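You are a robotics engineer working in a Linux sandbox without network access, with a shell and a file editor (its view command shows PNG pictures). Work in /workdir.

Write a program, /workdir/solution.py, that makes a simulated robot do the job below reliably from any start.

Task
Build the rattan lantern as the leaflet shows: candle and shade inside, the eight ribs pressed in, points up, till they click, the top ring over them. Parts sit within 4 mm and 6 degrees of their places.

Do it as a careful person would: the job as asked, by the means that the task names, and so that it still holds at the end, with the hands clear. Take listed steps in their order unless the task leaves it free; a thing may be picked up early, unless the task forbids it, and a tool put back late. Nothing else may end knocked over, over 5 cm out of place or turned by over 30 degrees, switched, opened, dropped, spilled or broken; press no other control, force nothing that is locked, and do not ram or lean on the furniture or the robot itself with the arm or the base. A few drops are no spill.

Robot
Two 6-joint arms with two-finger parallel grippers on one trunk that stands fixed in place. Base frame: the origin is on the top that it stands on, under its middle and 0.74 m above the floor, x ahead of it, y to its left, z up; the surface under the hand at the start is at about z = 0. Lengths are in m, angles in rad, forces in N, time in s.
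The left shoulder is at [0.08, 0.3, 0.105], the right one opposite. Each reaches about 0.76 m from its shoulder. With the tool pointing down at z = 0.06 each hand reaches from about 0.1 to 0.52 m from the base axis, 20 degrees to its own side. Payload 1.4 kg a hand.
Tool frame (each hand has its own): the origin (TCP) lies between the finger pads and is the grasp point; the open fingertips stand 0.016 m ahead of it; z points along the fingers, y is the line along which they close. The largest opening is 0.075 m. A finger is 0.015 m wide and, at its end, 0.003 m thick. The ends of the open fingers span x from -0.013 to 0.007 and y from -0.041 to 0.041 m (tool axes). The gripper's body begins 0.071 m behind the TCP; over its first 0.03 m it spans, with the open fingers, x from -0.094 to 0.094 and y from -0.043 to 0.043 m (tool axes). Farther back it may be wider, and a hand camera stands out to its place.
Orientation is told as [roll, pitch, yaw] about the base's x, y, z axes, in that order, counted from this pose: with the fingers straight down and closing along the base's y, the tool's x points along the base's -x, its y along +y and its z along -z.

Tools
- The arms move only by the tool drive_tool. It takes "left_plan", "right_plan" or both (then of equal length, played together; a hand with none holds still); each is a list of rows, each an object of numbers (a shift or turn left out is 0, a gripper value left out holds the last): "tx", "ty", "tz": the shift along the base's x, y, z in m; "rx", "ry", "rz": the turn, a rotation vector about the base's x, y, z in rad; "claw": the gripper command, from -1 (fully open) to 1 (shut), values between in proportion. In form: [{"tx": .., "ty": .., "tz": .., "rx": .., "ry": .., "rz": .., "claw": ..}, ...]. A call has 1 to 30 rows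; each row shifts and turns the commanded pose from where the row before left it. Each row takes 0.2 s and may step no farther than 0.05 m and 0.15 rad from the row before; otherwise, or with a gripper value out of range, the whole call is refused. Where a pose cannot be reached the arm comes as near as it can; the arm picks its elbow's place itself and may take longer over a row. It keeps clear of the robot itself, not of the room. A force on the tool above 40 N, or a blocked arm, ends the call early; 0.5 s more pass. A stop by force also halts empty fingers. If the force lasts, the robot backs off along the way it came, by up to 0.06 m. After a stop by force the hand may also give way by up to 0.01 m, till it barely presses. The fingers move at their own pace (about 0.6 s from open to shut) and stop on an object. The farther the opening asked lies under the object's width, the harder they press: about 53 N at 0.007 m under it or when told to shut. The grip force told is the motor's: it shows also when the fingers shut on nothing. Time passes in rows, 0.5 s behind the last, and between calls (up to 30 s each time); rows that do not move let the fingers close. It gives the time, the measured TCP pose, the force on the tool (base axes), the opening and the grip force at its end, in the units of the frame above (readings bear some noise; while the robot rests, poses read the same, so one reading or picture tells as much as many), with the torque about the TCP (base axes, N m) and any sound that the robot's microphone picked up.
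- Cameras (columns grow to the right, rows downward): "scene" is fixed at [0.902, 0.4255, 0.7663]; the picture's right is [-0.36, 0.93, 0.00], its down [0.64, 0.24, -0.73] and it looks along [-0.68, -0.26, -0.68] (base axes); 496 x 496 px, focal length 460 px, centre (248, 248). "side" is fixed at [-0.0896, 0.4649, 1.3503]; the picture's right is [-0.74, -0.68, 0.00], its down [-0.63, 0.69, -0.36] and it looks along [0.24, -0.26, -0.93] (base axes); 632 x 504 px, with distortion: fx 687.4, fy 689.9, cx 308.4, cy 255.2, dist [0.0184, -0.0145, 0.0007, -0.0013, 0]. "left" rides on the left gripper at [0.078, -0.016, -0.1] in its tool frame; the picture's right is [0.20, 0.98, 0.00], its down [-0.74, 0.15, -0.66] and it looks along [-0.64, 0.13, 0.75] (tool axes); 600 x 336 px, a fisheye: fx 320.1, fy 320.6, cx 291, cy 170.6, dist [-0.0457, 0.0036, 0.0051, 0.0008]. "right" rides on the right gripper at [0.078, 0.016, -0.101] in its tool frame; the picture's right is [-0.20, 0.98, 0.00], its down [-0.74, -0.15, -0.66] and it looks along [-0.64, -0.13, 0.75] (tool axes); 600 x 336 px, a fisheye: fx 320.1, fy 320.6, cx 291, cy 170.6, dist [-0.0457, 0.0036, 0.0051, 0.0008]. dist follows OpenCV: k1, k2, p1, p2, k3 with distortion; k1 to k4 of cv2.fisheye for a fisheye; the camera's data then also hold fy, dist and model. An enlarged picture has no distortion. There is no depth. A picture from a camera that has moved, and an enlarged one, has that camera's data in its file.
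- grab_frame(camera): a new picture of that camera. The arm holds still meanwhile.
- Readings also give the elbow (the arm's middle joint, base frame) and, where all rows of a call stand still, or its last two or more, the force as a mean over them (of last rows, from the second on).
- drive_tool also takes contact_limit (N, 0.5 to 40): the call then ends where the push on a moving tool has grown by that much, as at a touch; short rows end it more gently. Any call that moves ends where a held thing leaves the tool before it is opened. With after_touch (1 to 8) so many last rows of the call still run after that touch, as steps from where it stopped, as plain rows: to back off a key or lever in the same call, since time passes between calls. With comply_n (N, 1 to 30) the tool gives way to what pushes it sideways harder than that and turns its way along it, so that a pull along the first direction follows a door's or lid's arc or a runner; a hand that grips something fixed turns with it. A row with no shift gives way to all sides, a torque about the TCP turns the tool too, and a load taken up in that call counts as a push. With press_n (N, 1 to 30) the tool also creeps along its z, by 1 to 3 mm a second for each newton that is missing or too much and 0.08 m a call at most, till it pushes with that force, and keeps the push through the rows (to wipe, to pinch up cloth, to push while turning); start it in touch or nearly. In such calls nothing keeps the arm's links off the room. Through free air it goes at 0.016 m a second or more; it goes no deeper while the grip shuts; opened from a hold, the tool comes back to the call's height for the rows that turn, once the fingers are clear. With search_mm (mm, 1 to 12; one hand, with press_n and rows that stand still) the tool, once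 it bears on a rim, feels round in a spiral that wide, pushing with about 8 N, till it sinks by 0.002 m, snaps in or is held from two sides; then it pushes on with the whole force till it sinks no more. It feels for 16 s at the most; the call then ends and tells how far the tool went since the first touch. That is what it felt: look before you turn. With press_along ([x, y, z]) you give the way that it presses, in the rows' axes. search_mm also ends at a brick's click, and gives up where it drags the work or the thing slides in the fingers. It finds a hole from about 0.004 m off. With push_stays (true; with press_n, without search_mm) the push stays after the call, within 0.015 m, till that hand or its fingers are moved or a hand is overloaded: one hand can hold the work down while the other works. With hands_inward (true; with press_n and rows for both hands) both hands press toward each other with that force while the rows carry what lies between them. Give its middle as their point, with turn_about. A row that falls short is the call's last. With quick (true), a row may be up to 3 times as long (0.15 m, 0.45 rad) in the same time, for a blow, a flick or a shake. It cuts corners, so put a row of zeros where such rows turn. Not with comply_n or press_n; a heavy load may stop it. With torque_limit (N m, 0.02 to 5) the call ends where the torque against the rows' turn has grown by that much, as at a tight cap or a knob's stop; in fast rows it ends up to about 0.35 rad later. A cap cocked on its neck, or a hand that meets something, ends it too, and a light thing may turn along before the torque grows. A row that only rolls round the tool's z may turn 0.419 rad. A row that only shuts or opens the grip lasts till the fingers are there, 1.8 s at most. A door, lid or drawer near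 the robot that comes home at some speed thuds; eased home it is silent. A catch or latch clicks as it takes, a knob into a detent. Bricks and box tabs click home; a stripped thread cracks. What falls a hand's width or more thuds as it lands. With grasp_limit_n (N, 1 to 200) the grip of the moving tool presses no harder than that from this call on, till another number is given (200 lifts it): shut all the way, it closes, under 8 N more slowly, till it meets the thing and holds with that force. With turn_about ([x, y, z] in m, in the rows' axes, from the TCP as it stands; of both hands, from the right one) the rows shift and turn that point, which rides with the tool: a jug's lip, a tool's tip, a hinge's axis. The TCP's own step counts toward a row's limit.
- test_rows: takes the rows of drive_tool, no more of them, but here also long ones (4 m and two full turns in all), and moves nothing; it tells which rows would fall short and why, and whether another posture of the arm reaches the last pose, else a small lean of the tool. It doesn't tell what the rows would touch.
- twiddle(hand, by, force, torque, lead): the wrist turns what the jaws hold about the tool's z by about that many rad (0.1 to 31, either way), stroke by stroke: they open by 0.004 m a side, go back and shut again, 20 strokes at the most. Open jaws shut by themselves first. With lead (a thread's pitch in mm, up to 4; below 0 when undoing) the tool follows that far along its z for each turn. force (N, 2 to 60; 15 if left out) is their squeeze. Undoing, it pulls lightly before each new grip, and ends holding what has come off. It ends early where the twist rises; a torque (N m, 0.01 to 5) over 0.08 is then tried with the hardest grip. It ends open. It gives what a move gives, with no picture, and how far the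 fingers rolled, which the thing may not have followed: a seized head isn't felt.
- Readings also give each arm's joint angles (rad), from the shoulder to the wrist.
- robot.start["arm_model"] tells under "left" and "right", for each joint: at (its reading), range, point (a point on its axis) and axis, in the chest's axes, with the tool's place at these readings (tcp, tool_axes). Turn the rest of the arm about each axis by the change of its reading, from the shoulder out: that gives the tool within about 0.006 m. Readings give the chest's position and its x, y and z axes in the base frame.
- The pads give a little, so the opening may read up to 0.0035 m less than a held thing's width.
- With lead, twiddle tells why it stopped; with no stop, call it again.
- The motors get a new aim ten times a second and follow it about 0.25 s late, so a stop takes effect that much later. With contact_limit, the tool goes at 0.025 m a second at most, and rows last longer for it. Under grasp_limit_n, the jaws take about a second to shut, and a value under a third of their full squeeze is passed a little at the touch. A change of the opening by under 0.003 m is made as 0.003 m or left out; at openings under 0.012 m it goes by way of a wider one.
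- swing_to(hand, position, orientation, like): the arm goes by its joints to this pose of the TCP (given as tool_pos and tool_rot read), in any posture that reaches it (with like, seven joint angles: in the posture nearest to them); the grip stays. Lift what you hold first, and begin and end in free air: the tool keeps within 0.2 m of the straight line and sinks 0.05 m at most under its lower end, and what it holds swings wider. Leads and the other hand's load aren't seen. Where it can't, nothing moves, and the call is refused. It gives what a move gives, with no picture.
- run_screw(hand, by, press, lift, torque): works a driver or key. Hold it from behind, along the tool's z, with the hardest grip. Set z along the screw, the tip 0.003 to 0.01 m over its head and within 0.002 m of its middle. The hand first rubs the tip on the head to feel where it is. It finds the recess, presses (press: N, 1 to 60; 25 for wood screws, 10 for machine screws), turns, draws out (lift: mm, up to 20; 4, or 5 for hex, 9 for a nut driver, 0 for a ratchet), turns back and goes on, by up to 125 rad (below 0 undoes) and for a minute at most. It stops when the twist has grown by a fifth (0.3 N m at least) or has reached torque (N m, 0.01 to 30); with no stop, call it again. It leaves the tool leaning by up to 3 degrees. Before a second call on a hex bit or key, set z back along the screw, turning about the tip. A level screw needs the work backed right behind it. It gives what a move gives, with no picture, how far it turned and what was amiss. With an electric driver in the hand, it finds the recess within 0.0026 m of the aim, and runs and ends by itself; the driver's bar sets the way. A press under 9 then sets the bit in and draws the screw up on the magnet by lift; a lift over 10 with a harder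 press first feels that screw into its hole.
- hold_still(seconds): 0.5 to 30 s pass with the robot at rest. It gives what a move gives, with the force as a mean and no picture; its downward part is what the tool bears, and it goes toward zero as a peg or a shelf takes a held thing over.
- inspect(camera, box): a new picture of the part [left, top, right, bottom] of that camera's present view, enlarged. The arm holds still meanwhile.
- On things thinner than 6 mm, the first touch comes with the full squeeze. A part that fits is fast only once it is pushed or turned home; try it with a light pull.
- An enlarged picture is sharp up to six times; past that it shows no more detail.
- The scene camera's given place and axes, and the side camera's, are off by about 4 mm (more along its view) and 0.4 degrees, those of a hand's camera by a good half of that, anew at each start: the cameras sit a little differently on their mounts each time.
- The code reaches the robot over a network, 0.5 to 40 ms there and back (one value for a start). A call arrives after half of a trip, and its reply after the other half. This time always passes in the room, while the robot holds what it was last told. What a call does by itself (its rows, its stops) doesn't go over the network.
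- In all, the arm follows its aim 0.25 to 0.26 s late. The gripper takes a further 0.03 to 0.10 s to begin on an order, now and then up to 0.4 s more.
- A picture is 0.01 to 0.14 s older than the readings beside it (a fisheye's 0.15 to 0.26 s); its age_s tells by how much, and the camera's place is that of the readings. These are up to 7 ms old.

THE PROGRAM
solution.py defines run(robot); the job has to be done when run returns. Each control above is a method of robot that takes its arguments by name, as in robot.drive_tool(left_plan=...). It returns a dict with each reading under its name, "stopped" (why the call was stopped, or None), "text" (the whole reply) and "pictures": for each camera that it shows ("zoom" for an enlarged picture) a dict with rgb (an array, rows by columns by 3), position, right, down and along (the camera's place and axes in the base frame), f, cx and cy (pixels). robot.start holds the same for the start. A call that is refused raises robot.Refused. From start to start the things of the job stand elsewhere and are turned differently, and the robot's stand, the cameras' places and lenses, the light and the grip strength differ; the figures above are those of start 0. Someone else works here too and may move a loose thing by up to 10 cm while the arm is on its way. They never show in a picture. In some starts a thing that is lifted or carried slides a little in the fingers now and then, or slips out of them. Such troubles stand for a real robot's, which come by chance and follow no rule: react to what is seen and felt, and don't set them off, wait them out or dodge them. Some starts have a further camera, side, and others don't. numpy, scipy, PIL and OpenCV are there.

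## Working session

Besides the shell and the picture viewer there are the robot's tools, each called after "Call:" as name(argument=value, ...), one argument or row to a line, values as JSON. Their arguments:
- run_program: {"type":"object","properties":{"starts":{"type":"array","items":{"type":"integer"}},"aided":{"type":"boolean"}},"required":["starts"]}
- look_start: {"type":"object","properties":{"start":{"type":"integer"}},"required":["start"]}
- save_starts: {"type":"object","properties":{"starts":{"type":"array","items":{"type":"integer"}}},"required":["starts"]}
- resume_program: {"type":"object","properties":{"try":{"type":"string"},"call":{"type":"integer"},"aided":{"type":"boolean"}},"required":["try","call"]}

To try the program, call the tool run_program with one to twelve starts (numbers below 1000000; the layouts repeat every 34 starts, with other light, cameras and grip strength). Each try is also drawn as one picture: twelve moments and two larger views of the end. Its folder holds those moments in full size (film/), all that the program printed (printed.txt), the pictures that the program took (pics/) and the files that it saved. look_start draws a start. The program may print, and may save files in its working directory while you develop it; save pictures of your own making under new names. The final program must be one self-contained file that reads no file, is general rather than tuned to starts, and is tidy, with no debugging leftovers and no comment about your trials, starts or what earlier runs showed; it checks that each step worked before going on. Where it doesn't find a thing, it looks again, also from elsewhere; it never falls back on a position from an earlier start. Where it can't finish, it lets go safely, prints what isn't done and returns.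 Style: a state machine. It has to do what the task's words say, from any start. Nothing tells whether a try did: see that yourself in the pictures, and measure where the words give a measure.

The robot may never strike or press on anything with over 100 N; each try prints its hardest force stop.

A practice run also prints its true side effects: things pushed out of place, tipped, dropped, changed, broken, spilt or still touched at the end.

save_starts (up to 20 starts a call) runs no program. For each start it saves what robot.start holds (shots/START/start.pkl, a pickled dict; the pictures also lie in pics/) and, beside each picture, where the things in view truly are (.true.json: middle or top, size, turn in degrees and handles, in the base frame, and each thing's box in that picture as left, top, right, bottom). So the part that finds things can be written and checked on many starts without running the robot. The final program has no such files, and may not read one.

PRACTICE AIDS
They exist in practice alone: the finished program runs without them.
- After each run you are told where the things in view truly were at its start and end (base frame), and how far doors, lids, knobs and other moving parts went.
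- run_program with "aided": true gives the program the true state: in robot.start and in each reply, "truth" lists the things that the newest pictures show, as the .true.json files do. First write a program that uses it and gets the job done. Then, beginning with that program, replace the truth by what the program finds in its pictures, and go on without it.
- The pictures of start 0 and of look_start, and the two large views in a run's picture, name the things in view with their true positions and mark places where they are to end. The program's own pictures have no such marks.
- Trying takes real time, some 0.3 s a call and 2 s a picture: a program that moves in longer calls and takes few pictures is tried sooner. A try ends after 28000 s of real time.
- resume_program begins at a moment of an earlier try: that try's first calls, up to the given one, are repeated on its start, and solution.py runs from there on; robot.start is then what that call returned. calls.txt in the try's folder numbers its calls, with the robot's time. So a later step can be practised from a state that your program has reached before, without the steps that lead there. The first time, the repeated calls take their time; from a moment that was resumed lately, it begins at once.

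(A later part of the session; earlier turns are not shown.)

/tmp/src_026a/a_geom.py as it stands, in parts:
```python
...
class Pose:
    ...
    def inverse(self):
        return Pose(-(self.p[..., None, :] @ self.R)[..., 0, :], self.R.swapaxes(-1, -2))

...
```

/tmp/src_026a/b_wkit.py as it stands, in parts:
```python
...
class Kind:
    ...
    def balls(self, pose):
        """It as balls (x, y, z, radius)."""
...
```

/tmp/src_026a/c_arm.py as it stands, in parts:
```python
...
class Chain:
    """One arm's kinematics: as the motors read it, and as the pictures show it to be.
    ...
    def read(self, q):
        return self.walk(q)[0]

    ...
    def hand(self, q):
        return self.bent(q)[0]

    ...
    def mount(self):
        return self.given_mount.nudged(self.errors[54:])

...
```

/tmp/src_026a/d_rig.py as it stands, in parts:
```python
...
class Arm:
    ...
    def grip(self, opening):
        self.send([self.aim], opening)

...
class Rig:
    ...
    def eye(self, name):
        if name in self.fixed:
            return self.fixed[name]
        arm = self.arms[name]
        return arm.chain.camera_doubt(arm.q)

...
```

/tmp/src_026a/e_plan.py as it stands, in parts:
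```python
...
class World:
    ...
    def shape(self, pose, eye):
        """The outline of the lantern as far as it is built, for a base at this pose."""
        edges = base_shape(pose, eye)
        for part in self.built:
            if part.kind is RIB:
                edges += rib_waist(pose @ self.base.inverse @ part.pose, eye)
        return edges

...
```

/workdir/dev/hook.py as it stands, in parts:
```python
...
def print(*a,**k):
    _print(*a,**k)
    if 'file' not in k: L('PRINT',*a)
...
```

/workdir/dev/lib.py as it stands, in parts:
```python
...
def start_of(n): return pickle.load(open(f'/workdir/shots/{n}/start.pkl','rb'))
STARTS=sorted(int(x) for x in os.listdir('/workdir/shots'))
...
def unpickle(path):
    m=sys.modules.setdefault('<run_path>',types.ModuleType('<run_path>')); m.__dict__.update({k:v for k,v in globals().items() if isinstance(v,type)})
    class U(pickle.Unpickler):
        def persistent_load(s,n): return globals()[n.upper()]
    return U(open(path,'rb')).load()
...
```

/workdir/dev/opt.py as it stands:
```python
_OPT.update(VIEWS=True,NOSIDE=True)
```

Call:
run_program(
  starts=[68,69,71,76,80,96],
)

```text
start 68: the program ran to its end; ended at 769 s after 481 calls; force stops 0; side effects: none; picture: runs/026_start68/film.png
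truly, at the start (base frame, m): battery candle middle [0.251, 0.382, 0.047], turned -117.0 degrees; woven shade middle [0.229, 0.511, 0.062], turned 80.0 degrees; top ring middle [0.395, 0.345, 0.017], turned -90.0 degrees; cane rib middle [0.285, -0.04, 0.084], turned -90.0 degrees; cane rib middle [0.285, -0.095, 0.084], turned -90.0 degrees; cane rib middle [0.285, -0.15, 0.084], turned -90.0 degrees; cane rib middle [0.285, -0.205, 0.084], turned -90.0 degrees; cane rib middle [0.37, -0.04, 0.084], turned -90.0 degrees; cane rib middle [0.37, -0.095, 0.084], turned -90.0 degrees; cane rib middle [0.37, -0.15, 0.084], turned -90.0 degrees; cane rib middle [0.37, -0.205, 0.084], turned -90.0 degrees; lantern base middle [0.32, 0.15, 0.024], turned -90.0 degrees; lantern work board middle [0.34, 0.15, 0.018], turned -90.0 degrees; leaflet middle [0.626, 0.228, 0.133], turned -88.0 degrees; teal work t-shirt middle [0.466, 0.698, 0.046], its own corners (two of the hem, then the upper outer ends) [[0.509, 0.797, 0.002], [0.49, 0.765, 0.002], [0.426, 0.795, 0.031], [0.44, 0.794, 0.004]], the middle of its top edge [0.445, 0.64, 0.079], 12% lying open
truly, at the end (base frame, m): battery candle middle [0.322, 0.151, 0.069], turned 161.0 degrees; woven shade middle [0.322, 0.15, 0.084], turned -5.0 degrees; top ring middle [0.322, 0.15, 0.144], turned -136.0 degrees; cane rib middle [0.378, 0.15, 0.092], turned -32.0 degrees; cane rib middle [0.281, 0.191, 0.092], turned -82.0 degrees; cane rib middle [0.264, 0.151, 0.092], turned -32.0 degrees; cane rib middle [0.321, 0.094, 0.092], turned -1.0 degrees; cane rib middle [0.361, 0.11, 0.092], turned -79.0 degrees; cane rib middle [0.28, 0.111, 0.092], turned -81.0 degrees; cane rib middle [0.362, 0.19, 0.092], turned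 -72.0 degrees; cane rib middle [0.322, 0.208, 0.092], turned -12.0 degrees; lantern base middle [0.321, 0.151, 0.024], turned -91.0 degrees; lantern work board middle [0.34, 0.15, 0.018], turned -90.0 degrees; teal work t-shirt middle [0.466, 0.698, 0.046], its own corners (two of the hem, then the upper outer ends) [[0.509, 0.797, 0.002], [0.49, 0.765, 0.002], [0.426, 0.795, 0.031], [0.44, 0.794, 0.004]], the middle of its top edge [0.445, 0.64, 0.079], 12% lying open
carry: the left arm has no free way
carry: the left arm has no free way
All parts are in their places; 8 of 8 ribs were heard to click.
727 s, 481 calls

start 69: the program ran to its end; ended at 1120 s after 1576 calls; force stops 0; side effects: none; picture: runs/026_start69/film.png
truly, at the start (base frame, m): battery candle middle [0.138, 0.184, 0.022], turned -89.0 degrees; woven shade middle [0.244, 0.495, 0.062], turned 10.0 degrees; top ring middle [0.395, 0.345, 0.017], turned -90.0 degrees; cane rib middle [0.285, -0.04, 0.084], turned -90.0 degrees; cane rib middle [0.285, -0.095, 0.084], turned -90.0 degrees; cane rib middle [0.285, -0.15, 0.084], turned -90.0 degrees; cane rib middle [0.285, -0.205, 0.084], turned -90.0 degrees; cane rib middle [0.37, -0.04, 0.084], turned -90.0 degrees; cane rib middle [0.37, -0.095, 0.084], turned -90.0 degrees; cane rib middle [0.37, -0.15, 0.084], turned -90.0 degrees; cane rib middle [0.37, -0.205, 0.084], turned -90.0 degrees; lantern base middle [0.32, 0.15, 0.024], turned -90.0 degrees; lantern work board middle [0.34, 0.15, 0.018], turned -90.0 degrees; leaflet middle [0.595, 0.138, 0.133], turned -90.0 degrees; teal work t-shirt middle [0.466, 0.698, 0.046], its own corners (two of the hem, then the upper outer ends) [[0.509, 0.797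, 0.002], [0.49, 0.765, 0.002], [0.426, 0.795, 0.031], [0.44, 0.794, 0.004]], the middle of its top edge [0.445, 0.64, 0.079], 12% lying open
truly, at the end (base frame, m): battery candle middle [0.224, 0.289, 0.031], turned 118.0 degrees; woven shade middle [0.244, 0.495, 0.062], turned 10.0 degrees; top ring middle [0.395, 0.345, 0.017], turned -90.0 degrees; cane rib middle [0.285, -0.04, 0.084], turned -90.0 degrees; cane rib middle [0.285, -0.095, 0.084], turned -90.0 degrees; cane rib middle [0.285, -0.15, 0.084], turned -90.0 degrees; cane rib middle [0.285, -0.205, 0.084], turned -90.0 degrees; cane rib middle [0.37, -0.04, 0.084], turned -90.0 degrees; cane rib middle [0.37, -0.095, 0.084], turned -90.0 degrees; cane rib middle [0.37, -0.15, 0.084], turned -90.0 degrees; cane rib middle [0.37, -0.205, 0.084], turned -90.0 degrees; lantern base middle [0.323, 0.149, 0.024], turned -90.0 degrees; teal work t-shirt middle [0.466, 0.698, 0.046], its own corners (two of the hem, then the upper outer ends) [[0.509, 0.797, 0.002], [0.49, 0.765, 0.002], [0.426, 0.795, 0.031], [0.44, 0.794, 0.004]], the middle of its top edge [0.445, 0.64, 0.079], 12% lying open; lantern work board middle [0.341, 0.149, 0.018], turned -90.0 degrees
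The candle is laid down, to be taken anew.
insert: the candle does not go in
insert: the candle does not go in
insert: the candle does not go in
insert: the candle does not go in
insert: the candle does not go in
insert: the candle does not go in
insert: the candle does not go in
insert: the candle does not go in
insert: the candle does not go in
insert: the candle does not go in
insert: the candle does not go in
Not done: candle, shade, rib, rib, rib, rib, rib, rib, rib, rib, ring
1649 s, 1576 calls

start 71: the program ran to its end; ended at 796 s after 481 calls; force stops 0; side effects: none; picture: runs/026_start71/film.png
truly, at the start (base frame, m): battery candle middle [0.262, 0.383, 0.047], turned 55.0 degrees; woven shade middle [0.28, 0.586, 0.058], turned 90.0 degrees; top ring middle [0.395, 0.345, 0.017], turned -90.0 degrees; cane rib middle [0.285, -0.04, 0.084], turned -90.0 degrees; cane rib middle [0.285, -0.095, 0.084], turned -90.0 degrees; cane rib middle [0.285, -0.15, 0.084], turned -90.0 degrees; cane rib middle [0.285, -0.205, 0.084], turned -90.0 degrees; cane rib middle [0.37, -0.04, 0.084], turned -90.0 degrees; cane rib middle [0.37, -0.095, 0.084], turned -90.0 degrees; cane rib middle [0.37, -0.15, 0.084], turned -90.0 degrees; cane rib middle [0.37, -0.205, 0.084], turned -90.0 degrees; lantern base middle [0.32, 0.15, 0.024], turned -90.0 degrees; lantern work board middle [0.34, 0.15, 0.018], turned -90.0 degrees; leaflet middle [0.599, 0.068, 0.133], turned -90.0 degrees; teal work t-shirt middle [0.466, 0.698, 0.046], its own corners (two of the hem, then the upper outer ends) [[0.509, 0.797, 0.002], [0.49, 0.765, 0.002], [0.426, 0.795, 0.031], [0.44, 0.794, 0.004]], the middle of its top edge [0.445, 0.64, 0.079],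 12% lying open
truly, at the end (base frame, m): battery candle middle [0.32, 0.149, 0.069], turned -25.0 degrees; woven shade middle [0.32, 0.149, 0.084], turned 18.0 degrees; top ring middle [0.319, 0.149, 0.144], turned -135.0 degrees; cane rib middle [0.376, 0.149, 0.092], turned -30.0 degrees; cane rib middle [0.36, 0.109, 0.092], turned -70.0 degrees; cane rib middle [0.262, 0.148, 0.092], turned -29.0 degrees; cane rib middle [0.32, 0.092, 0.092], turned -68.0 degrees; cane rib middle [0.279, 0.189, 0.092], turned -78.0 degrees; cane rib middle [0.36, 0.189, 0.092], turned -78.0 degrees; cane rib middle [0.319, 0.206, 0.092], turned -15.0 degrees; cane rib middle [0.279, 0.108, 0.092], turned -78.0 degrees; lantern base middle [0.319, 0.149, 0.024], turned -90.0 degrees; lantern work board middle [0.34, 0.15, 0.018], turned -90.0 degrees; teal work t-shirt middle [0.466, 0.698, 0.046], its own corners (two of the hem, then the upper outer ends) [[0.509, 0.797, 0.002], [0.49, 0.765, 0.002], [0.426, 0.795, 0.031], [0.44, 0.794, 0.004]], the middle of its top edge [0.445, 0.64, 0.079], 12% lying open
approach: the rib's place is unsure
All parts are in their places; 8 of 8 ribs were heard to click.
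736 s, 481 calls

start 76: the program ran to its end; ended at 819 s after 516 calls; force stops 0; side effects: none; picture: runs/026_start76/film.png
truly, at the start (base frame, m): battery candle middle [0.133, 0.441, 0.022], turned 89.0 degrees; woven shade middle [0.31, 0.485, 0.062], turned -90.0 degrees; top ring middle [0.368, 0.326, 0.017], turned 171.0 degrees; cane rib middle [0.285, -0.04, 0.084], turned -90.0 degrees; cane rib middle [0.285, -0.095, 0.084], turned -90.0 degrees; cane rib middle [0.285, -0.15, 0.084], turned -90.0 degrees; cane rib middle [0.285, -0.205, 0.084], turned -90.0 degrees; cane rib middle [0.37, -0.04, 0.084], turned -90.0 degrees; cane rib middle [0.37, -0.095, 0.084], turned -90.0 degrees; cane rib middle [0.37, -0.15, 0.084], turned -90.0 degrees; cane rib middle [0.37, -0.205, 0.084], turned -90.0 degrees; lantern base middle [0.32, 0.15, 0.024], turned -90.0 degrees; lantern work board middle [0.34, 0.15, 0.018], turned -90.0 degrees; leaflet middle [0.613, 0.094, 0.133], turned -92.0 degrees; teal work t-shirt middle [0.466, 0.698, 0.046], its own corners (two of the hem, then the upper outer ends) [[0.509, 0.797, 0.002], [0.49, 0.765, 0.002], [0.426, 0.795, 0.031], [0.44, 0.794, 0.004]], the middle of its top edge [0.445, 0.64, 0.079], 12% lying open
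truly, at the end (base frame, m): battery candle middle [0.322, 0.15, 0.069], turned 55.0 degrees; woven shade middle [0.322, 0.152, 0.084], turned -157.0 degrees; top ring middle [0.322, 0.15, 0.144], turned 135.0 degrees; cane rib middle [0.378, 0.151, 0.092], turned -31.0 degrees; cane rib middle [0.264, 0.15, 0.092], turned -31.0 degrees; cane rib middle [0.281, 0.11, 0.092], turned -59.0 degrees; cane rib middle [0.321, 0.093, 0.092], turned 0.0 degrees; cane rib middle [0.361, 0.11, 0.092], turned -76.0 degrees; cane rib middle [0.361, 0.191, 0.092], turned -71.0 degrees; cane rib middle [0.32, 0.207, 0.092], turned -16.0 degrees; cane rib middle [0.28, 0.19, 0.092], turned -7.0 degrees; lantern base middle [0.321, 0.15, 0.024], turned -90.0 degrees; lantern work board middle [0.34, 0.15, 0.018], turned -90.0 degrees; teal work t-shirt middle [0.466, 0.698, 0.046], its own corners (two of the hem, then the upper outer ends) [[0.509, 0.797, 0.002], [0.49, 0.765, 0.002], [0.426, 0.795, 0.031], [0.44, 0.794, 0.004]], the middle of its top edge [0.445, 0.64, 0.079], 12% lying open
The candle is laid down, to be taken anew.
All parts are in their places; 8 of 8 ribs were heard to click.
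739 s, 516 calls

start 80: the program ran to its end; ended at 758 s after 491 calls; force stops 0; side effects: none; picture: runs/026_start80/film.png
truly, at the start (base frame, m): battery candle middle [0.159, -0.01, 0.038], turned 82.0 degrees; woven shade middle [0.21, 0.191, 0.062], turned -20.0 degrees; top ring middle [0.365, 0.117, 0.017], turned -97.0 degrees; cane rib middle [0.285, -0.34, 0.084], turned -90.0 degrees; cane rib middle [0.285, -0.395, 0.084], turned -90.0 degrees; cane rib middle [0.285, -0.45, 0.084], turned -90.0 degrees; cane rib middle [0.285, -0.505, 0.084], turned -90.0 degrees; cane rib middle [0.37, -0.34, 0.084], turned -90.0 degrees; cane rib middle [0.37, -0.395, 0.084], turned -90.0 degrees; cane rib middle [0.37, -0.45, 0.084], turned -90.0 degrees; cane rib middle [0.37, -0.505, 0.084], turned -90.0 degrees; teal work t-shirt middle [0.466, 0.398, 0.046], its own corners (two of the hem, then the upper outer ends) [[0.509, 0.497, 0.002], [0.49, 0.465, 0.002], [0.426, 0.495, 0.031], [0.44, 0.494, 0.004]], the middle of its top edge [0.445, 0.34, 0.079], 12% lying open; lantern work board middle [0.34, -0.15, 0.018], turned -90.0 degrees; lantern base middle [0.32, -0.15, 0.024], turned -90.0 degrees
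truly, at the end (base frame, m): battery candle middle [0.323, -0.15, 0.069], turned 91.0 degrees; woven shade middle [0.324, -0.149, 0.084], turned -46.0 degrees; top ring middle [0.322, -0.149, 0.144], turned -135.0 degrees; cane rib middle [0.362, -0.19, 0.092], turned -58.0 degrees; cane rib middle [0.281, -0.19, 0.092], turned -12.0 degrees; cane rib middle [0.265, -0.149, 0.092], turned -80.0 degrees; cane rib middle [0.322, -0.093, 0.092], turned 19.0 degrees; cane rib middle [0.321, -0.207, 0.092], turned -11.0 degrees; cane rib middle [0.282, -0.109, 0.092], turned 26.0 degrees; cane rib middle [0.379, -0.15, 0.092], turned -80.0 degrees; cane rib middle [0.362, -0.11, 0.092], turned -34.0 degrees; teal work t-shirt middle [0.466, 0.398, 0.046], its own corners (two of the hem, then the upper outer ends) [[0.509, 0.497, 0.002], [0.49, 0.465, 0.002], [0.426, 0.495, 0.031], [0.44, 0.494, 0.004]], the middle of its top edge [0.445, 0.34, 0.079], 12% lying open; lantern work board middle [0.34, -0.15, 0.018], turned -90.0 degrees; lantern base middle [0.322, -0.15, 0.024], turned -90.0 degrees
grasp: a pose is out of the left arm's reach
All parts are in their places; 8 of 8 ribs were heard to click.
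717 s, 491 calls

start 96: the program ran to its end; ended at 925 s after 515 calls; force stops 0; side effects: none; picture: runs/026_start96/film.png
truly, at the start (base frame, m): battery candle middle [0.204, 0.154, 0.047], turned 160.0 degrees; woven shade middle [0.253, 0.371, 0.062], turned -105.0 degrees; top ring middle [0.395, 0.244, 0.017], turned -90.0 degrees; cane rib middle [0.285, -0.14, 0.084], turned -90.0 degrees; cane rib middle [0.285, -0.195, 0.084], turned -90.0 degrees; cane rib middle [0.279, -0.257, 0.083], turned -34.0 degrees; cane rib middle [0.292, -0.312, 0.083], turned -103.0 degrees; cane rib middle [0.37, -0.14, 0.084], turned -90.0 degrees; cane rib middle [0.37, -0.195, 0.084], turned -90.0 degrees; cane rib middle [0.37, -0.25, 0.084], turned -90.0 degrees; cane rib middle [0.37, -0.305, 0.084], turned -90.0 degrees; lantern base middle [0.32, 0.05, 0.024], turned -90.0 degrees; leaflet middle [0.629, 0.1, 0.133], turned -90.0 degrees; lantern work board middle [0.34, 0.05, 0.018], turned -90.0 degrees; teal work t-shirt middle [0.466, 0.598, 0.046], its own corners (two of the hem, then the upper outer ends) [[0.509, 0.697, 0.002], [0.49, 0.665, 0.002], [0.426, 0.695, 0.031], [0.44, 0.694, 0.004]], the middle of its top edge [0.445, 0.54, 0.079], 12% lying open
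truly, at the end (base frame, m): battery candle middle [0.321, 0.049, 0.069], turned 142.0 degrees; woven shade middle [0.321, 0.05, 0.084], turned -180.0 degrees; top ring middle [0.321, 0.049, 0.144], turned -134.0 degrees; cane rib middle [0.377, 0.05, 0.092], turned -28.0 degrees; cane rib middle [0.361, 0.009, 0.092], turned -50.0 degrees; cane rib middle [0.321, -0.008, 0.092], turned -24.0 degrees; cane rib middle [0.281, 0.007, 0.092], turned -35.0 degrees; cane rib middle [0.279, 0.088, 0.092], turned -76.0 degrees; cane rib middle [0.319, 0.106, 0.092], turned -17.0 degrees; cane rib middle [0.263, 0.047, 0.092], turned -88.0 degrees; cane rib middle [0.359, 0.09, 0.092], turned -38.0 degrees; teal work t-shirt middle [0.466, 0.598, 0.046], its own corners (two of the hem, then the upper outer ends) [[0.509, 0.697, 0.002], [0.49, 0.665, 0.002], [0.426, 0.695, 0.031], [0.44, 0.694, 0.004]], the middle of its top edge [0.445, 0.54, 0.079], 12% lying open
All parts are in their places; 8 of 8 ribs were heard to click.
797 s, 515 calls
```

```bash
cd /workdir && grep -n "STATE" runs/026_start69/log.txt | head -40; awk '/STATE lay_aside/{f=1} f' runs/026_start69/log.txt | cut -c1-200 | head -120
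```

```text
1:[   0 c0] STATE begin 
8:[   6 c8] STATE calibrate 
30:[  34 c29] STATE survey 
97:[ 202 c63] STATE choose 
99:[ 204 c63] STATE approach candle left w3.4
108:[ 217 c70] STATE grasp candle left w66.1
118:[ 223 c76] STATE carry candle left w44.2
120:[ 226 c77] STATE lay_aside candle left w44.2
124:[ 228 c80] STATE choose 
126:[ 229 c80] STATE approach candle left w62.2
135:[ 234 c86] STATE grasp candle left w65.8
145:[ 238 c92] STATE carry candle left w44.2
148:[ 245 c94] STATE align candle left w44.2
178:[ 264 c113] STATE insert candle left w44.2
340:[ 383 c225] STATE recover candle left w44.2
342:[ 384 c226] STATE carry candle left w44.2
345:[ 386 c228] STATE align candle left w44.2
375:[ 408 c247] STATE insert candle left w44.2
541:[ 534 c361] STATE recover candle left w44.2
543:[ 535 c362] STATE carry candle left w44.2
546:[ 537 c364] STATE align candle left w44.2
576:[ 556 c383] STATE insert candle left w44.2
738:[ 663 c495] STATE recover candle left w44.2
740:[ 664 c496] STATE carry candle left w44.2
743:[ 666 c498] STATE align candle left w44.2
773:[ 684 c517] STATE insert candle left w44.2
935:[ 787 c629] STATE recover candle left w44.2
937:[ 787 c630] STATE carry candle left w44.2
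940:[ 789 c632] STATE align candle left w44.2
970:[ 807 c651] STATE insert candle left w44.2
1132:[ 898 c763] STATE recover candle left w44.2
1134:[ 899 c764] STATE carry candle left w44.2
1137:[ 900 c766] STATE align candle left w44.2
1167:[ 916 c785] STATE insert candle left w44.2
1329:[1012 c897] STATE recover candle left w44.2
1331:[1012 c898] STATE carry candle left w44.2
1334:[1014 c900] STATE align candle left w44.2
1364:[1032 c919] STATE insert candle left w44.2
1526:[1128 c1031] STATE recover candle left w44.2
1528:[1129 c1032] STATE carry candle left w44.2
[ 226 c77] STATE lay_aside candle left w44.2
[ 227 c78]    mv l err [0.1, -1.3, -0.6] lag [0.0, 0.0, 0.0, 0.0, 0.0, 0.0] F [-1.6, 1.0, 1.2]  part rtz [-0.2, -1.3, -1.7]
[ 228 c80]    mv l err [0.1, -1.3, 0.4] lag [-4.5, -0.2, 1.4, -0.9, -0.4, -4.6] F [-0.3, -1.2, -1.4] 
[ 228 c80] PRINT The candle is laid down, to be taken anew.
[ 228 c80] STATE choose 
[ 229 c80]   plan c1.9 left part [257.2, 381.7, 32.0] lean 60 lift 0.08 goal [0.0, 0.0, 21.5] seat True q [31.0, -29.0, 159.0, -10.0, 91.0, 1.0]
[ 229 c80] STATE approach candle left w62.2
[ 230 c82]    tr l True to [331.0, 411.4, 88.3] err [1.7, -1.0, -0.5]
[ 231 c83]    f64 candle 0.91 le31/34 at [255.2, 377.8, 30.3] d [-2.0, -3.9, -1.7] tilt [11.7, -56.1] sd [0.5, 1.1, 0.9, 25.9]
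[ 231 c83]    f65 candle 0.84 le28/34 at [255.3, 377.6, 30.7] d [-1.9, -4.0, -1.3] tilt [11.6, -56.1] sd [0.5, 1.2, 1.1, 29.5]
[ 231 c83]   refind True 5.1
[ 233 c85]    tr l True to [259.4, 303.4, 94.1] err [2.1, -0.7, 0.5]
[ 234 c86]    f66 candle 0.60 le44/74 at [254.3, 380.2, 30.2] d [-0.9, 2.4, -0.1] tilt [11.3, -56.2] sd [0.4, 0.4, 0.7, 13.7]
[ 234 c86]    f67 candle 0.60 le44/74 at [254.4, 380.2, 30.1] d [-0.8, 2.5, -0.2] tilt [11.2, -56.2] sd [0.4, 0.4, 0.8, 15.1]
[ 234 c86]   refind False 2.6
[ 234 c86] STATE grasp candle left w65.8
[ 234 c87]    mv l err [1.9, -1.5, 0.3] lag [0.0, -8.3, 9.6, -4.5, 3.3, -0.5] F [0.9, -0.4, 0.4] 
[ 235 c88]    f68 candle 0.54 le30/56 at [253.6, 380.6, 28.8] d [-0.7, 0.4, -1.4] tilt [11.5, -56.1] sd [0.4, 0.4, 0.6, 14.5]
[ 235 c88]    f69 candle 0.60 le33/56 at [253.5, 380.5, 29.3] d [-0.9, 0.4, -0.9] tilt [11.7, -56.1] sd [0.4, 0.4, 0.7, 21.5]
[ 235 c88]   refind False 1.6
[ 236 c89]    mv l err [-1.1, -0.1, 1.7] lag [0.0, -8.3, 9.6, -4.5, 3.3, -0.5] F [1.1, -3.6, 5.2] 
[ 236 c90]    f70 candle 0.72 le39/55 at [253.4, 380.8, 30.8] d [-0.3, 0.2, 2.0] tilt [11.0, -56.2] sd [0.4, 0.4, 0.5, 14.1]
[ 237 c90]    f71 candle 0.54 le29/55 at [254.5, 380.4, 30.4] d [0.9, -0.2, 1.6] tilt [8.1, -56.7] sd [0.4, 0.4, 0.6, 18.3]
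[ 237 c90]   refind False 2.0
[ 238 c92]    mv l err [0.0, 0.0, -1.1] lag [-3.1, -3.0, 1.2, 4.3, -0.9, 0.6] F [-0.2, 0.1, -2.2] 
[ 238 c92] STATE carry candle left w44.2
[ 241 c93]    tr l True to [321.4, 145.3, 96.6] err [-1.1, 0.8, -1.8]
[ 245 c94]    tr r True to [422.3, 128.3, 213.1] err [0.3, -1.0, -1.1]
[ 245 c94] STATE align candle left w44.2
[ 246 c95]    f72 shape 0.85 sc136/160 eye 0.6 0.7
[ 247 c96]    f73 shape 0.88 ri153/173 eye 2.0 4.0
[ 248 c97]    f74 shape 0.69 le126/184 eye 2.6 8.9
[ 248 c97]    f75 candle 0.62 sc21/23 ri28/50 le22/44 at [319.8, 148.8, 58.8] d [0.1, 2.4, 0.3] tilt [2.1, -1.2] sd [0.2, 0.2, 0.1, 4.9]
[ 248 c97]   miss rtz [-2.0, 0.2, -2.0] turn 2.4
[ 249 c98]    mv l err [2.5, -2.6, 4.4] lag [-1.3, -2.1, 4.6, 9.0, 1.5, 0.1] F [0.3, 0.0, 3.1] 
[ 250 c99]    f76 shape 0.89 sc126/142 eye 0.5 0.6
[ 251 c100]    f77 shape 0.87 ri137/157 eye 2.0 4.7
[ 252 c101]    f78 shape 0.66 le113/172 eye 3.2 7.6
[ 252 c101]    f79 candle 0.59 sc27/29 ri26/51 le19/44 at [324.7, 142.0, 47.1] d [0.4, -0.2, 0.2] tilt [-0.7, 0.5] sd [0.2, 0.2, 0.1, 3.9]
[ 252 c101]   miss rtz [4.1, -1.0, 4.4] turn 0.9
[ 253 c102]    mv l err [3.6, -1.5, 4.1] lag [1.7, -5.1, 6.2, 24.9, 4.7, 1.7] F [-1.5, 0.5, 4.5] 
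[ 254 c103]    f80 shape 0.91 sc131/144 eye 0.5 0.6
[ 255 c104]    f81 shape 0.90 ri142/158 eye 2.1 5.1
[ 256 c105]    f82 shape 0.64 le112/175 eye 2.6 9.5
[ 256 c105]    f83 candle 0.56 sc27/30 ri27/49 le14/43 at [324.9, 142.2, 46.8] d [-0.5, -1.1, 0.3] tilt [-1.0, 0.6] sd [0.2, 0.2, 0.1, 3.6]
[ 256 c105]   miss rtz [4.6, 0.5, 4.1] turn 1.1
[ 257 c106]    mv l err [2.7, -1.2, 4.1] lag [5.7, -5.6, 9.2, 33.7, 10.3, 1.2] F [-0.8, -0.1, 3.9] 
[ 258 c107]    f84 shape 0.91 sc134/147 eye 0.4 0.4
[ 259 c108]    f85 shape 0.91 ri145/160 eye 2.1 5.3
[ 260 c109]    f86 shape 0.67 le118/175 eye 2.9 8.2
[ 260 c109]    f87 candle 0.61 sc29/30 ri27/49 le17/42 at [324.5, 143.5, 46.9] d [0.1, -0.0, 0.4] tilt [-0.7, 0.6] sd [0.2, 0.2, 0.1, 3.4]
[ 260 c109]   miss rtz [3.5, 0.2, 4.1] turn 0.9
[ 261 c110]    mv l err [3.0, -1.7, 4.1] lag [7.8, -5.6, 7.2, 40.0, 14.2, 2.7] F [-1.4, -0.1, 7.2] 
[ 262 c111]    f88 shape 0.89 sc128/144 eye 0.5 0.4
[ 263 c112]    f89 shape 0.89 ri140/158 eye 2.0 5.1
[ 264 c113]    f90 shape 0.67 le120/180 eye 3.0 7.5
[ 264 c113]    f91 candle 0.61 sc26/29 ri33/49 le13/41 at [325.3, 143.4, 46.9] d [0.3, 0.3, 0.2] tilt [-1.1, 0.8] sd [0.2, 0.2, 0.1, 3.3]
[ 264 c113]   miss rtz [4.4, 0.0, 4.2] turn 1.4
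[ 264 c113] STATE insert candle left w44.2
[ 265 c114]    mv l err [3.8, -2.9, 7.1] lag [3.5, -3.1, 8.5, 40.0, 7.8, 0.9] F [-1.2, 1.4, 5.9] 
[ 265 c115]    mv l err [3.1, -1.6, 4.4] lag [1.5, -2.8, 7.7, 40.0, 2.7, -0.3] F [-1.9, 1.0, 6.8] 
[ 266 c116]    f92 shape 0.88 sc127/144 eye 0.6 0.5
[ 267 c117]    f93 shape 0.88 ri142/161 eye 2.0 5.0
[ 269 c118]    f94 shape 0.64 le121/190 eye 3.0 7.4
[ 269 c118]    f95 candle 0.55 sc22/29 ri32/50 le12/42 at [325.2, 143.3, 47.0] d [0.2, 0.0, 0.0] tilt [-1.3, 1.3] sd [0.2, 0.2, 0.2, 4.4]
[ 269 c118]   miss rtz [4.3, 0.3, 4.5] turn 1.8
[ 270 c119]    mv l err [2.3, -2.4, 4.4] lag [-2.1, -2.2, 8.6, 40.0, -0.7, -0.8] F [-0.5, 1.3, 6.3] 
[ 271 c120]    f96 shape 0.90 sc128/143 eye 0.6 0.4
[ 272 c121]    f97 shape 0.88 ri138/157 eye 1.8 4.5
[ 274 c122]    f98 shape 0.67 le120/180 eye 3.7 6.1
[ 274 c122]    f99 candle 0.56 sc23/29 ri27/48 le17/44 at [324.8, 143.2, 47.1] d [0.5, 0.8, 0.1] tilt [-1.1, 0.5] sd [0.2, 0.2, 0.1, 3.8]
[ 274 c122]   miss rtz [4.0, -0.9, 4.4] turn 1.2
[ 275 c123]    mv l err [2.9, -1.4, 4.5] lag [-2.3, -0.9, 9.0, 40.0, -1.7, 1.9] F [-0.4, 0.8, 6.0] 
[ 276 c124]    f100 shape 0.89 sc129/145 eye 0.9 0.7
[ 278 c125]    f101 shape 0.89 ri142/159 eye 1.9 4.5
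[ 279 c126]    f102 shape 0.65 le119/183 eye 3.4 5.9
[ 280 c126]    f103 candle 0.56 sc23/29 ri29/49 le16/44 at [324.7, 143.4, 47.0] d [-0.1, -0.2, -0.1] tilt [-1.3, 0.3] sd [0.2, 0.2, 0.1, 3.2]
[ 280 c126]   miss rtz [3.9, 0.4, 4.6] turn 1.3
[ 281 c127]    mv l err [2.7, -0.4, 4.3] lag [2.6, 2.5, 8.1, 40.0, 2.8, 3.6] F [-0.8, 0.0, 7.7] 
[ 282 c128]    mv l err [4.7, -2.9, 6.9] lag [3.5, 1.8, 9.1, 40.0, 4.5, 4.6] F [-0.9, 0.8, 8.1] 
[ 282 c129]    mv l err [2.6, -2.3, 4.3] lag [0.5, 1.2, 10.3, 40.0, 1.0, 4.0] F [-1.1, 0.9, 7.0] 
[ 283 c130]    f104 shape 0.89 sc127/142 eye 1.0 0.8
[ 285 c131]    f105 shape 0.88 ri137/156 eye 1.8 4.8
[ 287 c132]    f106 shape 0.66 le117/178 eye 3.5 7.2
[ 287 c132]    f107 candle 0.56 sc22/28 ri29/48 le17/46 at [324.6, 142.8, 47.0] d [0.1, 0.2, 0.2] tilt [-1.0, 0.9] sd [0.2, 0.2, 0.1, 4.2]
[ 287 c132]   miss rtz [4.1, -0.6, 4.3] turn 1.4
[ 288 c133]    mv l err [3.3, -3.0, 4.4] lag [-1.9, -1.6, 9.4, 40.0, -1.1, 1.2] F [-1.0, 1.6, 6.7] 
[ 289 c134]    f108 shape 0.89 sc124/140 eye 1.1 0.9
[ 291 c135]    f109 shape 0.88 ri128/146 eye 1.8 4.8
[ 293 c136]    f110 shape 0.65 le118/182 eye 3.6 6.9
[ 293 c136]    f111 candle 0.48 sc20/29 ri25/47 le13/46 at [325.4, 141.7, 47.1] d [0.1, 0.0, 0.1] tilt [-1.3, 1.0] sd [0.2, 0.2, 0.1, 3.5]
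[ 293 c136]   miss rtz [5.3, -1.0, 4.4] turn 1.6
[ 294 c137]    mv l err [2.9, -2.0, 4.8] lag [-0.9, 0.7, 6.8, 40.0, 0.8, -0.4] F [-0.3, 0.4, 6.4] 
[ 295 c138]    f112 shape 0.92 sc132/143 eye 0.7 0.5
[ 296 c139]    f113 shape 0.87 ri136/157 eye 1.7 4.8
[ 298 c140]    f114 shape 0.60 le117/195 eye 3.1 6.4
[ 299 c140]    f115 candle 0.44 sc22/29 ri20/48 le11/43 at [324.5, 142.1, 47.1] d [-0.4, -0.5, -0.3] tilt [-1.3, 1.0] sd [0.2, 0.2, 0.1, 3.5]
[ 299 c140]   miss rtz [4.5, -0.3, 4.9] turn 1.6
[ 300 c141]    mv l err [3.5, -1.7, 4.6] lag [1.4, 0.3, 6.4, 40.0, 2.4, -2.2] F [-0.8, -0.2, 7.3] 
[ 300 c142]    mv l err [5.2, -2.5, 7.1] lag [5.5, -0.1, 6.3, 40.0, 7.4, -0.8] F [-1.4, 0.2, 6.3] 
[ 301 c143]    mv l err [3.7, -2.7, 4.5] lag [3.9, -3.4, 6.5, 40.0, 5.6, -1.2] F [-3.2, 1.8, 6.9] 
[ 302 c144]    f116 shape 0.89 sc126/141 eye 0.7 0.4
[ 303 c145]    f117 shape 0.87 ri131/150 eye 1.8 4.9
[ 304 c146]    f118 shape 0.65 le118/183 eye 3.3 6.3
[ 305 c146]    f119 candle 0.54 sc26/29 ri28/48 le11/43 at [325.5, 142.5, 46.8] d [-0.2, 0.4, -0.2] tilt [-1.0, 0.3] sd [0.2, 0.2, 0.2, 4.8]
[ 305 c146]   miss rtz [5.4, -0.4, 4.5] turn 1.0
[ 306 c147]    mv l err [3.0, -1.4, 4.4] lag [2.2, -3.7, 8.6, 40.0, 1.6, 1.3] F [-1.3, 0.2, 5.5] 
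[ 307 c148]    f120 shape 0.91 sc131/144 eye 1.0 0.6
[ 308 c149]    f121 shape 0.87 ri138/159 eye 1.7 5.2
[ 309 c150]    f122 shape 0.66 le119/182 eye 3.0 7.6
[ 309 c150]    f123 candle 0.57 sc25/29 ri26/47 le16/42 at [324.6, 143.2, 46.9] d [-0.3, -0.4, -0.0] tilt [-1.2, 0.1] sd [0.2, 0.2, 0.1, 3.7]
[ 309 c150]   miss rtz [4.0, 0.5, 4.4] turn 1.2
[ 310 c151]    mv l err [2.4, -1.8, 4.4] lag [0.7, -0.2, 4.3, 40.0, 0.5, 2.6] F [-1.1, 1.0, 7.4] 
[ 311 c152]    f124 shape 0.86 sc124/144 eye 0.8 0.4
[ 312 c153]    f125 shape 0.86 ri137/159 eye 1.8 5.2
[ 313 c154]    f126 shape 0.64 le116/181 eye 3.4 10.4
[ 313 c154]    f127 candle 0.56 sc22/29 ri30/48 le15/42 at [324.6, 143.2, 46.9] d [0.2, 0.2, -0.0] tilt [-1.4, 0.6] sd [0.2, 0.2, 0.2, 3.6]
[ 313 c154]   miss rtz [3.9, -0.3, 4.5] turn 1.6
[ 315 c155]    mv l err [3.8, -2.1, 4.2] lag [2.5, -5.2, 7.6, 40.0, 3.5, 5.0] F [-0.6, 0.7, 6.3] 
[ 315 c156]    mv l err [4.9, -2.9, 6.9] lag [3.6, -6.9, 8.5, 40.0, 5.2, 5.3] F [-0.7, -0.8, 6.9] 
```

View /workdir/runs/026_start69/film.png

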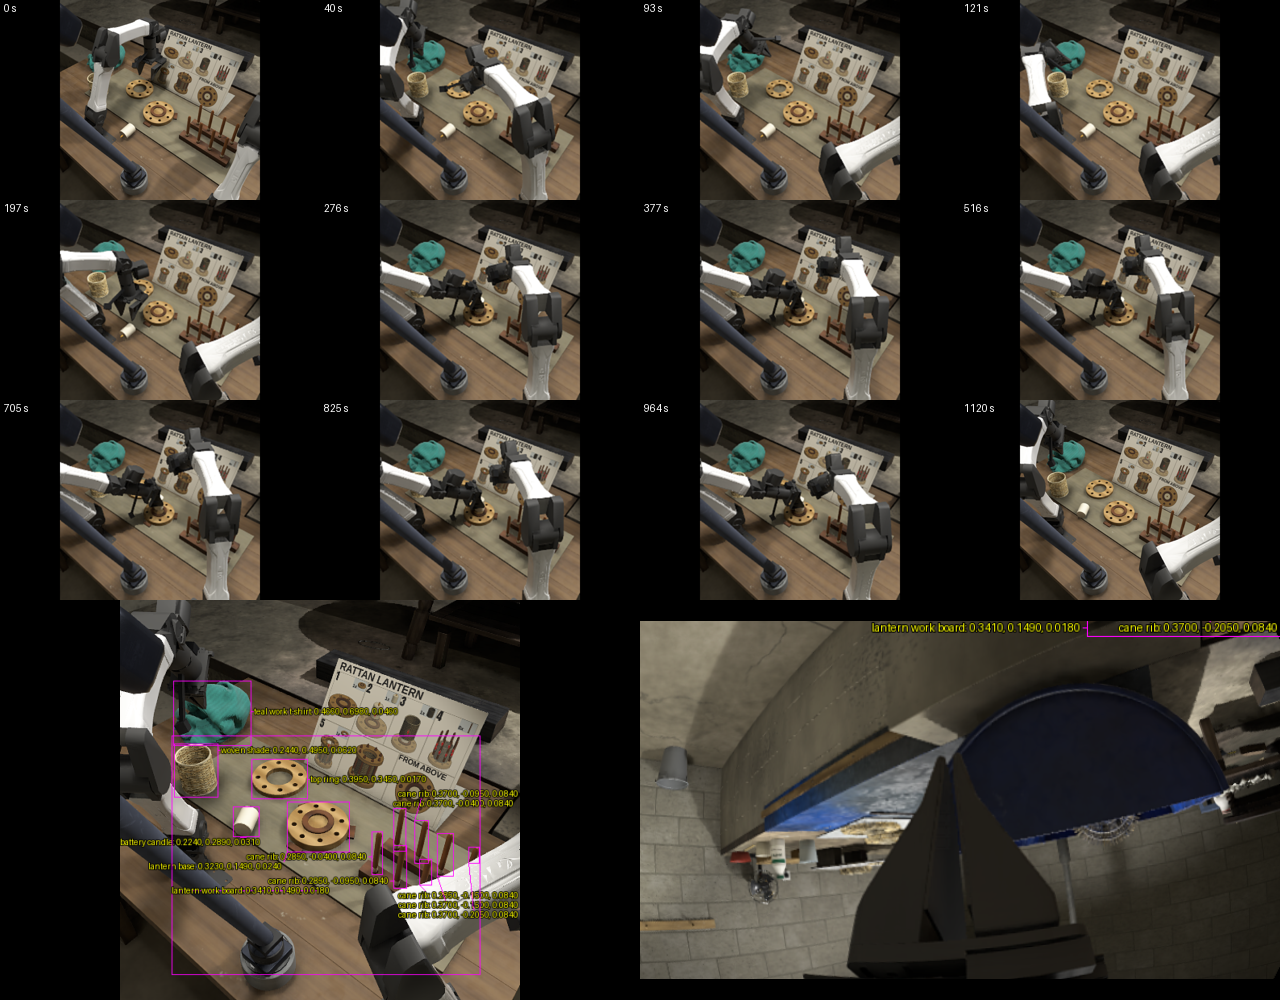

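```bash
cd /workdir && ls runs/026_start69/film | head -20; python3 - <<'E'
import cv2,glob
fs=sorted(glob.glob('/workdir/runs/026_start69/film/*'))
im=cv2.imread(fs[6]); print(fs[6],im.shape)
h=im.shape[0]; c=im[int(.25*h):int(.75*h),:int(.7*h)]
cv2.imwrite('/workdir/v/a.png',cv2.resize(c,None,fx=3,fy=3,interpolation=cv2.INTER_CUBIC))
E
grep -n "plan c" runs/026_start69/log.txt
```

```text
00_0s.png
01_40s.png
02_93s.png
03_121s.png
04_197s.png
05_276s.png
06_377s.png
07_516s.png
08_705s.png
09_825s.png
10_964s.png
11_1120s.png
/workdir/runs/026_start69/film/06_377s.png (400, 640, 3)
98:[ 204 c63]   plan c2.3 left part [119.5, 179.1, 21.5] lean 90 lift 0.08 goal [-64.0, 236.4, 23.0] seat False q [6.0, -27.0, 148.0, 42.0, 96.0, -72.0]
125:[ 229 c80]   plan c1.9 left part [257.2, 381.7, 32.0] lean 60 lift 0.08 goal [0.0, 0.0, 21.5] seat True q [31.0, -29.0, 159.0, -10.0, 91.0, 1.0]
```

View /workdir/v/a.png

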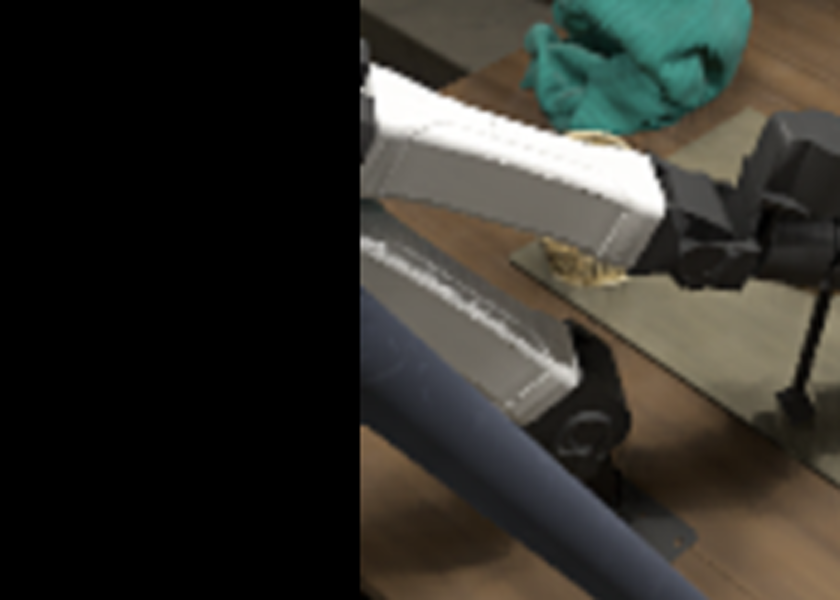

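```bash
cd /workdir && ls runs/026_start69/*.pkl | head -12; cat > /tmp/q.py <<'E'
exec(open('/workdir/dev/lib.py').read())
job,n,name=unpickle(sys.argv[1]); arm=job.plan.arm
print(name,'mount',arm.chain.mount.p,arm.chain.mount.R.T, 'lens',job.rig.lenses[arm.side].__dict__)
print('hand',arm.hand.p,arm.hand.R.T)
print('eye',job.rig.eye(arm.side)[0].p)
c,r=arm.balls(arm.hand); h=c[:,2]-r; k=np.argsort(h)[:6]; print(k,h[k]*1e3,len(h))
c,r=arm.balls(job.plan.goal@job.plan.grip); h=c[:,2]-r; k=np.argsort(h)[:6]; print('plan',k,h[k]*1e3)
c,r=arm.balls(job.plan.goal@job.held.inverse); h=c[:,2]-r; k=np.argsort(h)[:6]; print('held',k,h[k]*1e3)
print('held',job.held.p,job.held.R.T,'grip inv',job.plan.grip.inverse.p,job.plan.grip.inverse.R.T)
E
python3 /tmp/q.py runs/026_start69/st_113_insert.pkl
python3 - <<'E'
import pickle,glob,numpy as np
exec(open('/workdir/dev/lib.py').read())
for n in STARTS:
    s=start_of(n); c=Chain(s,'left'); p=s['pictures']['left']; print(n,np.round(c.given_mount.p*1e3),p['rgb'].shape[:2],p.get('model'),round(p['f']),end=' | ')
E
```

```text
runs/026_start69/st_1032_carry.pkl
runs/026_start69/st_1034_align.pkl
runs/026_start69/st_1053_insert.pkl
runs/026_start69/st_113_insert.pkl
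runs/026_start69/st_1166_carry.pkl
runs/026_start69/st_1168_align.pkl
runs/026_start69/st_1187_insert.pkl
runs/026_start69/st_1300_carry.pkl
runs/026_start69/st_1302_align.pkl
runs/026_start69/st_1321_insert.pkl
runs/026_start69/st_1434_carry.pkl
runs/026_start69/st_1436_align.pkl
insert mount [ 0.08 -0.02 -0.1 ] [[ 0.2   0.98 -0.  ]
 [-0.74  0.15 -0.66]
 [-0.64  0.14  0.75]] lens {'size': array([600, 336]), 'f': array([320.1, 320.6]), 'centre': array([290.5, 170.1]), 'dist': array([-0.05,  0.  ,  0.01,  0.  ]), 'model': 'fisheye'}
hand [0.32 0.14 0.08] [[-0.4   0.23 -0.89]
 [ 0.5   0.87 -0.  ]
 [ 0.77 -0.45 -0.46]]
eye [0.21 0.19 0.06]
[72 71 10 30 13 33] [34.22 62.16 68.69 68.79 72.74 72.84] 73
plan [72 10 30 71 13 33] [26.11 53.17 53.17 53.8  57.67 57.67]
held [72 71 10 30 13 33] [21.08 48.91 52.14 52.15 56.4  56.41]
held [0.03 0.   0.02] [[ 0.41 -0.5  -0.76]
 [-0.24 -0.87  0.44]
 [-0.88 -0.   -0.48]] grip inv [ 0.03 -0.    0.02] [[ 0.43 -0.5  -0.75]
 [-0.25 -0.87  0.43]
 [-0.87  0.   -0.5 ]]
0 [  78.  -15. -101.] (336, 600) fisheye 320 | 1 [  79.  -17. -101.] (336, 600) fisheye 320 | 2 [  78.  -17. -101.] (336, 600) fisheye 320 | 3 [  77.  -16. -101.] (336, 600) fisheye 320 | 4 [  78.  -16. -101.] (336, 600) fisheye 320 | 5 [  78.  -16. -101.] (336, 600) fisheye 320 | 6 [  79.  -16. -101.] (336, 600) fisheye 320 | 7 [  77.  -16. -101.] (336, 600) fisheye 320 | 8 [  79.  -16. -101.] (336, 600) fisheye 320 | 9 [  77.  -15. -101.] (336, 600) fisheye 320 | 10 [  79.  -17. -101.] (336, 600) fisheye 320 | 11 [  77.  -16. -101.] (336, 600) fisheye 320 | 12 [  79.  -15. -101.] (336, 600) fisheye 320 | 13 [  79.  -15. -101.] (336, 600) fisheye 320 | 14 [  77.  -17. -101.] (336, 600) fisheye 320 | 15 [  77.  -16. -101.] (336, 600) fisheye 320 | 16 [  79.  -17. -101.] (336, 600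) fisheye 320 | 17 [  78.  -17. -101.] (336, 600) fisheye 320 | 18 [  77.  -16. -101.] (336, 600) fisheye 320 | 19 [  79.  -16. -101.] (336, 600) fisheye 320 | 20 [  78.  -17. -101.] (336, 600) fisheye 320 | 21 [  78.  -17. -101.] (336, 600) fisheye 320 | 22 [  77.  -16. -101.] (336, 600) fisheye 320 | 23 [  78.  -15. -101.] (336, 600) fisheye 320 | 24 [  79.  -15. -101.] (336, 600) fisheye 320 | 25 [  79.  -17. -101.] (336, 600) fisheye 320 | 26 [  79.  -16. -101.] (336, 600) fisheye 320 | 27 [  78.  -17. -101.] (336, 600) fisheye 320 | 28 [  78.  -16. -101.] (336, 600) fisheye 320 | 29 [  79.  -15. -101.] (336, 600) fisheye 320 | 30 [  77.  -16. -101.] (336, 600) fisheye 320 | 31 [  78.  -17. -101.] (336, 600) fisheye 320 | 32 [  78.  -17. -101.] (336, 600) fisheye 320 | 33 [  79.  -16. -100.] (336, 600) fisheye 320 | 34 [  79.  -16. -101.] (336, 600) fisheye 320 | 35 [  78.  -16. -101.] (336, 600) fisheye 320 | 36 [  79.  -17. -101.] (336, 600) fisheye 320 | 46 [  77.  -16. -101.] (336, 600) fisheye 320 | 53 [  79.  -16. -101.] (336, 600) fisheye 320 | 62 [  79.  -17. -101.] (336, 600) fisheye 320 | 63 [  78.  -15. -101.] (336, 600) fisheye 320 | 100 [  79.  -16. -101.] (336, 600) fisheye 320 | 1001 [  79.  -15. -101.] (336, 600) fisheye 320 | 2002 [  77.  -17. -101.] (336, 600) fisheye 320 | 3003 [  79.  -17. -101.] (336, 600) fisheye 320 | 4004 [  77.  -16. -101.] (336, 600) fisheye 320 | 50005 [  78.  -16. -101.] (336, 600) fisheye 320 | 60006 [  78.  -15. -101.] (336, 600) fisheye 320 | 70007 [  79.  -16. -101.] (336, 600) fisheye 320 | 80008 [  79.  -16. -101.] (336, 600) fisheye 320 | 123456 [  79.  -17. -101.] (336, 600) fisheye 320 | 234567 [  78.  -16. -101.] (336, 600) fisheye 320 | 345678 [  78.  -15. -101.] (336, 600) fisheye 320 | 900009 [  79.  -16. -101.]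 (336, 600) fisheye 320 | 
```

```bash
cd /workdir && ls runs/026_start69/pics | grep png | sed -n '45,75p' | tr '\n' ' '; sed -n '92,100p' runs/026_start69/calls.txt | cut -c1-250; cat > /tmp/look.py <<'E'
def run(robot):
    import cv2
    for cam,box in ('side',None),('scene',None):
        r=robot.grab_frame(camera=cam); p=r['pictures'][cam]
        import numpy as np
        R=np.array([p['right'],p['down'],p['along']]); l=R@(np.array([0.23,0.18,0.05])-p['position']); u=l[:2]/l[2]*p['f']+[p['cx'],p['cy']]
        z=robot.inspect(camera=cam,box=[int(u[0]-70),int(u[1]-70),int(u[0]+70),int(u[1]+70)])
        cv2.imwrite(f'my_{cam}.png',z['pictures']['zoom']['rgb'][...,::-1])
    print(r['text'][:1500])
E
cp /tmp/look.py solution.py
```

```text
1017_zoom.png 1018_zoom.png 1019_zoom.png 1023_zoom.png 1024_zoom.png 1025_zoom.png 1027_zoom.png 1028_zoom.png 1029_zoom.png 1031_zoom.png 1032_zoom.png 1033_zoom.png 1037_zoom.png 1038_zoom.png 1039_zoom.png 1041_zoom.png 1042_zoom.png 1043_zoom.png 1045_zoom.png 1046_zoom.png 1047_zoom.png 104_zoom.png 1051_zoom.png 1052_zoom.png 1053_zoom.png 1055_zoom.png 1056_zoom.png 1057_zoom.png 1059_zoom.png 1060_zoom.png 1061_zoom.png 92 230.2 s drive_tool
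93 235.4 s drive_tool
94 241.8 s drive_tool
95 241.8 s inspect
96 242.0 s inspect
97 242.4 s inspect
98 244.2 s drive_tool
99 244.2 s inspect
100 244.4 s inspect
```

Call:
resume_program(
  try="026_start69",
  call=115,
)

```text
start 69: the program ran to its end; ended at 253 s after 4 calls; force stops 0; side effects: ln candle is still touched; picture: runs/027_start69/film.png
truly, at the start (base frame, m): battery candle middle [0.138, 0.184, 0.022], turned -89.0 degrees; woven shade middle [0.244, 0.495, 0.062], turned 10.0 degrees; top ring middle [0.395, 0.345, 0.017], turned -90.0 degrees; cane rib middle [0.285, -0.04, 0.084], turned -90.0 degrees; cane rib middle [0.285, -0.095, 0.084], turned -90.0 degrees; cane rib middle [0.285, -0.15, 0.084], turned -90.0 degrees; cane rib middle [0.285, -0.205, 0.084], turned -90.0 degrees; cane rib middle [0.37, -0.04, 0.084], turned -90.0 degrees; cane rib middle [0.37, -0.095, 0.084], turned -90.0 degrees; cane rib middle [0.37, -0.15, 0.084], turned -90.0 degrees; cane rib middle [0.37, -0.205, 0.084], turned -90.0 degrees; lantern base middle [0.32, 0.15, 0.024], turned -90.0 degrees; lantern work board middle [0.34, 0.15, 0.018], turned -90.0 degrees; leaflet middle [0.595, 0.138, 0.133], turned -90.0 degrees; teal work t-shirt middle [0.466, 0.698, 0.046], its own corners (two of the hem, then the upper outer ends) [[0.509, 0.797, 0.002], [0.49, 0.765, 0.002], [0.426, 0.795, 0.031], [0.44, 0.794, 0.004]], the middle of its top edge [0.445, 0.64, 0.079], 12% lying open
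truly, at the end (base frame, m): battery candle middle [0.324, 0.148, 0.068], turned -157.0 degrees; woven shade middle [0.244, 0.495, 0.062], turned 10.0 degrees; top ring middle [0.395, 0.345, 0.017], turned -90.0 degrees; cane rib middle [0.285, -0.04, 0.084], turned -90.0 degrees; cane rib middle [0.285, -0.095, 0.084], turned -90.0 degrees; cane rib middle [0.285, -0.15, 0.084], turned -90.0 degrees; cane rib middle [0.285, -0.205, 0.084], turned -90.0 degrees; cane rib middle [0.37, -0.04, 0.084], turned -90.0 degrees; cane rib middle [0.37, -0.095, 0.084], turned -90.0 degrees; cane rib middle [0.37, -0.15, 0.084], turned -90.0 degrees; cane rib middle [0.37, -0.205, 0.084], turned -90.0 degrees; lantern base middle [0.32, 0.15, 0.024], turned -90.0 degrees; lantern work board middle [0.34, 0.15, 0.018], turned -90.0 degrees; leaflet middle [0.595, 0.138, 0.133], turned -90.0 degrees
taken
```

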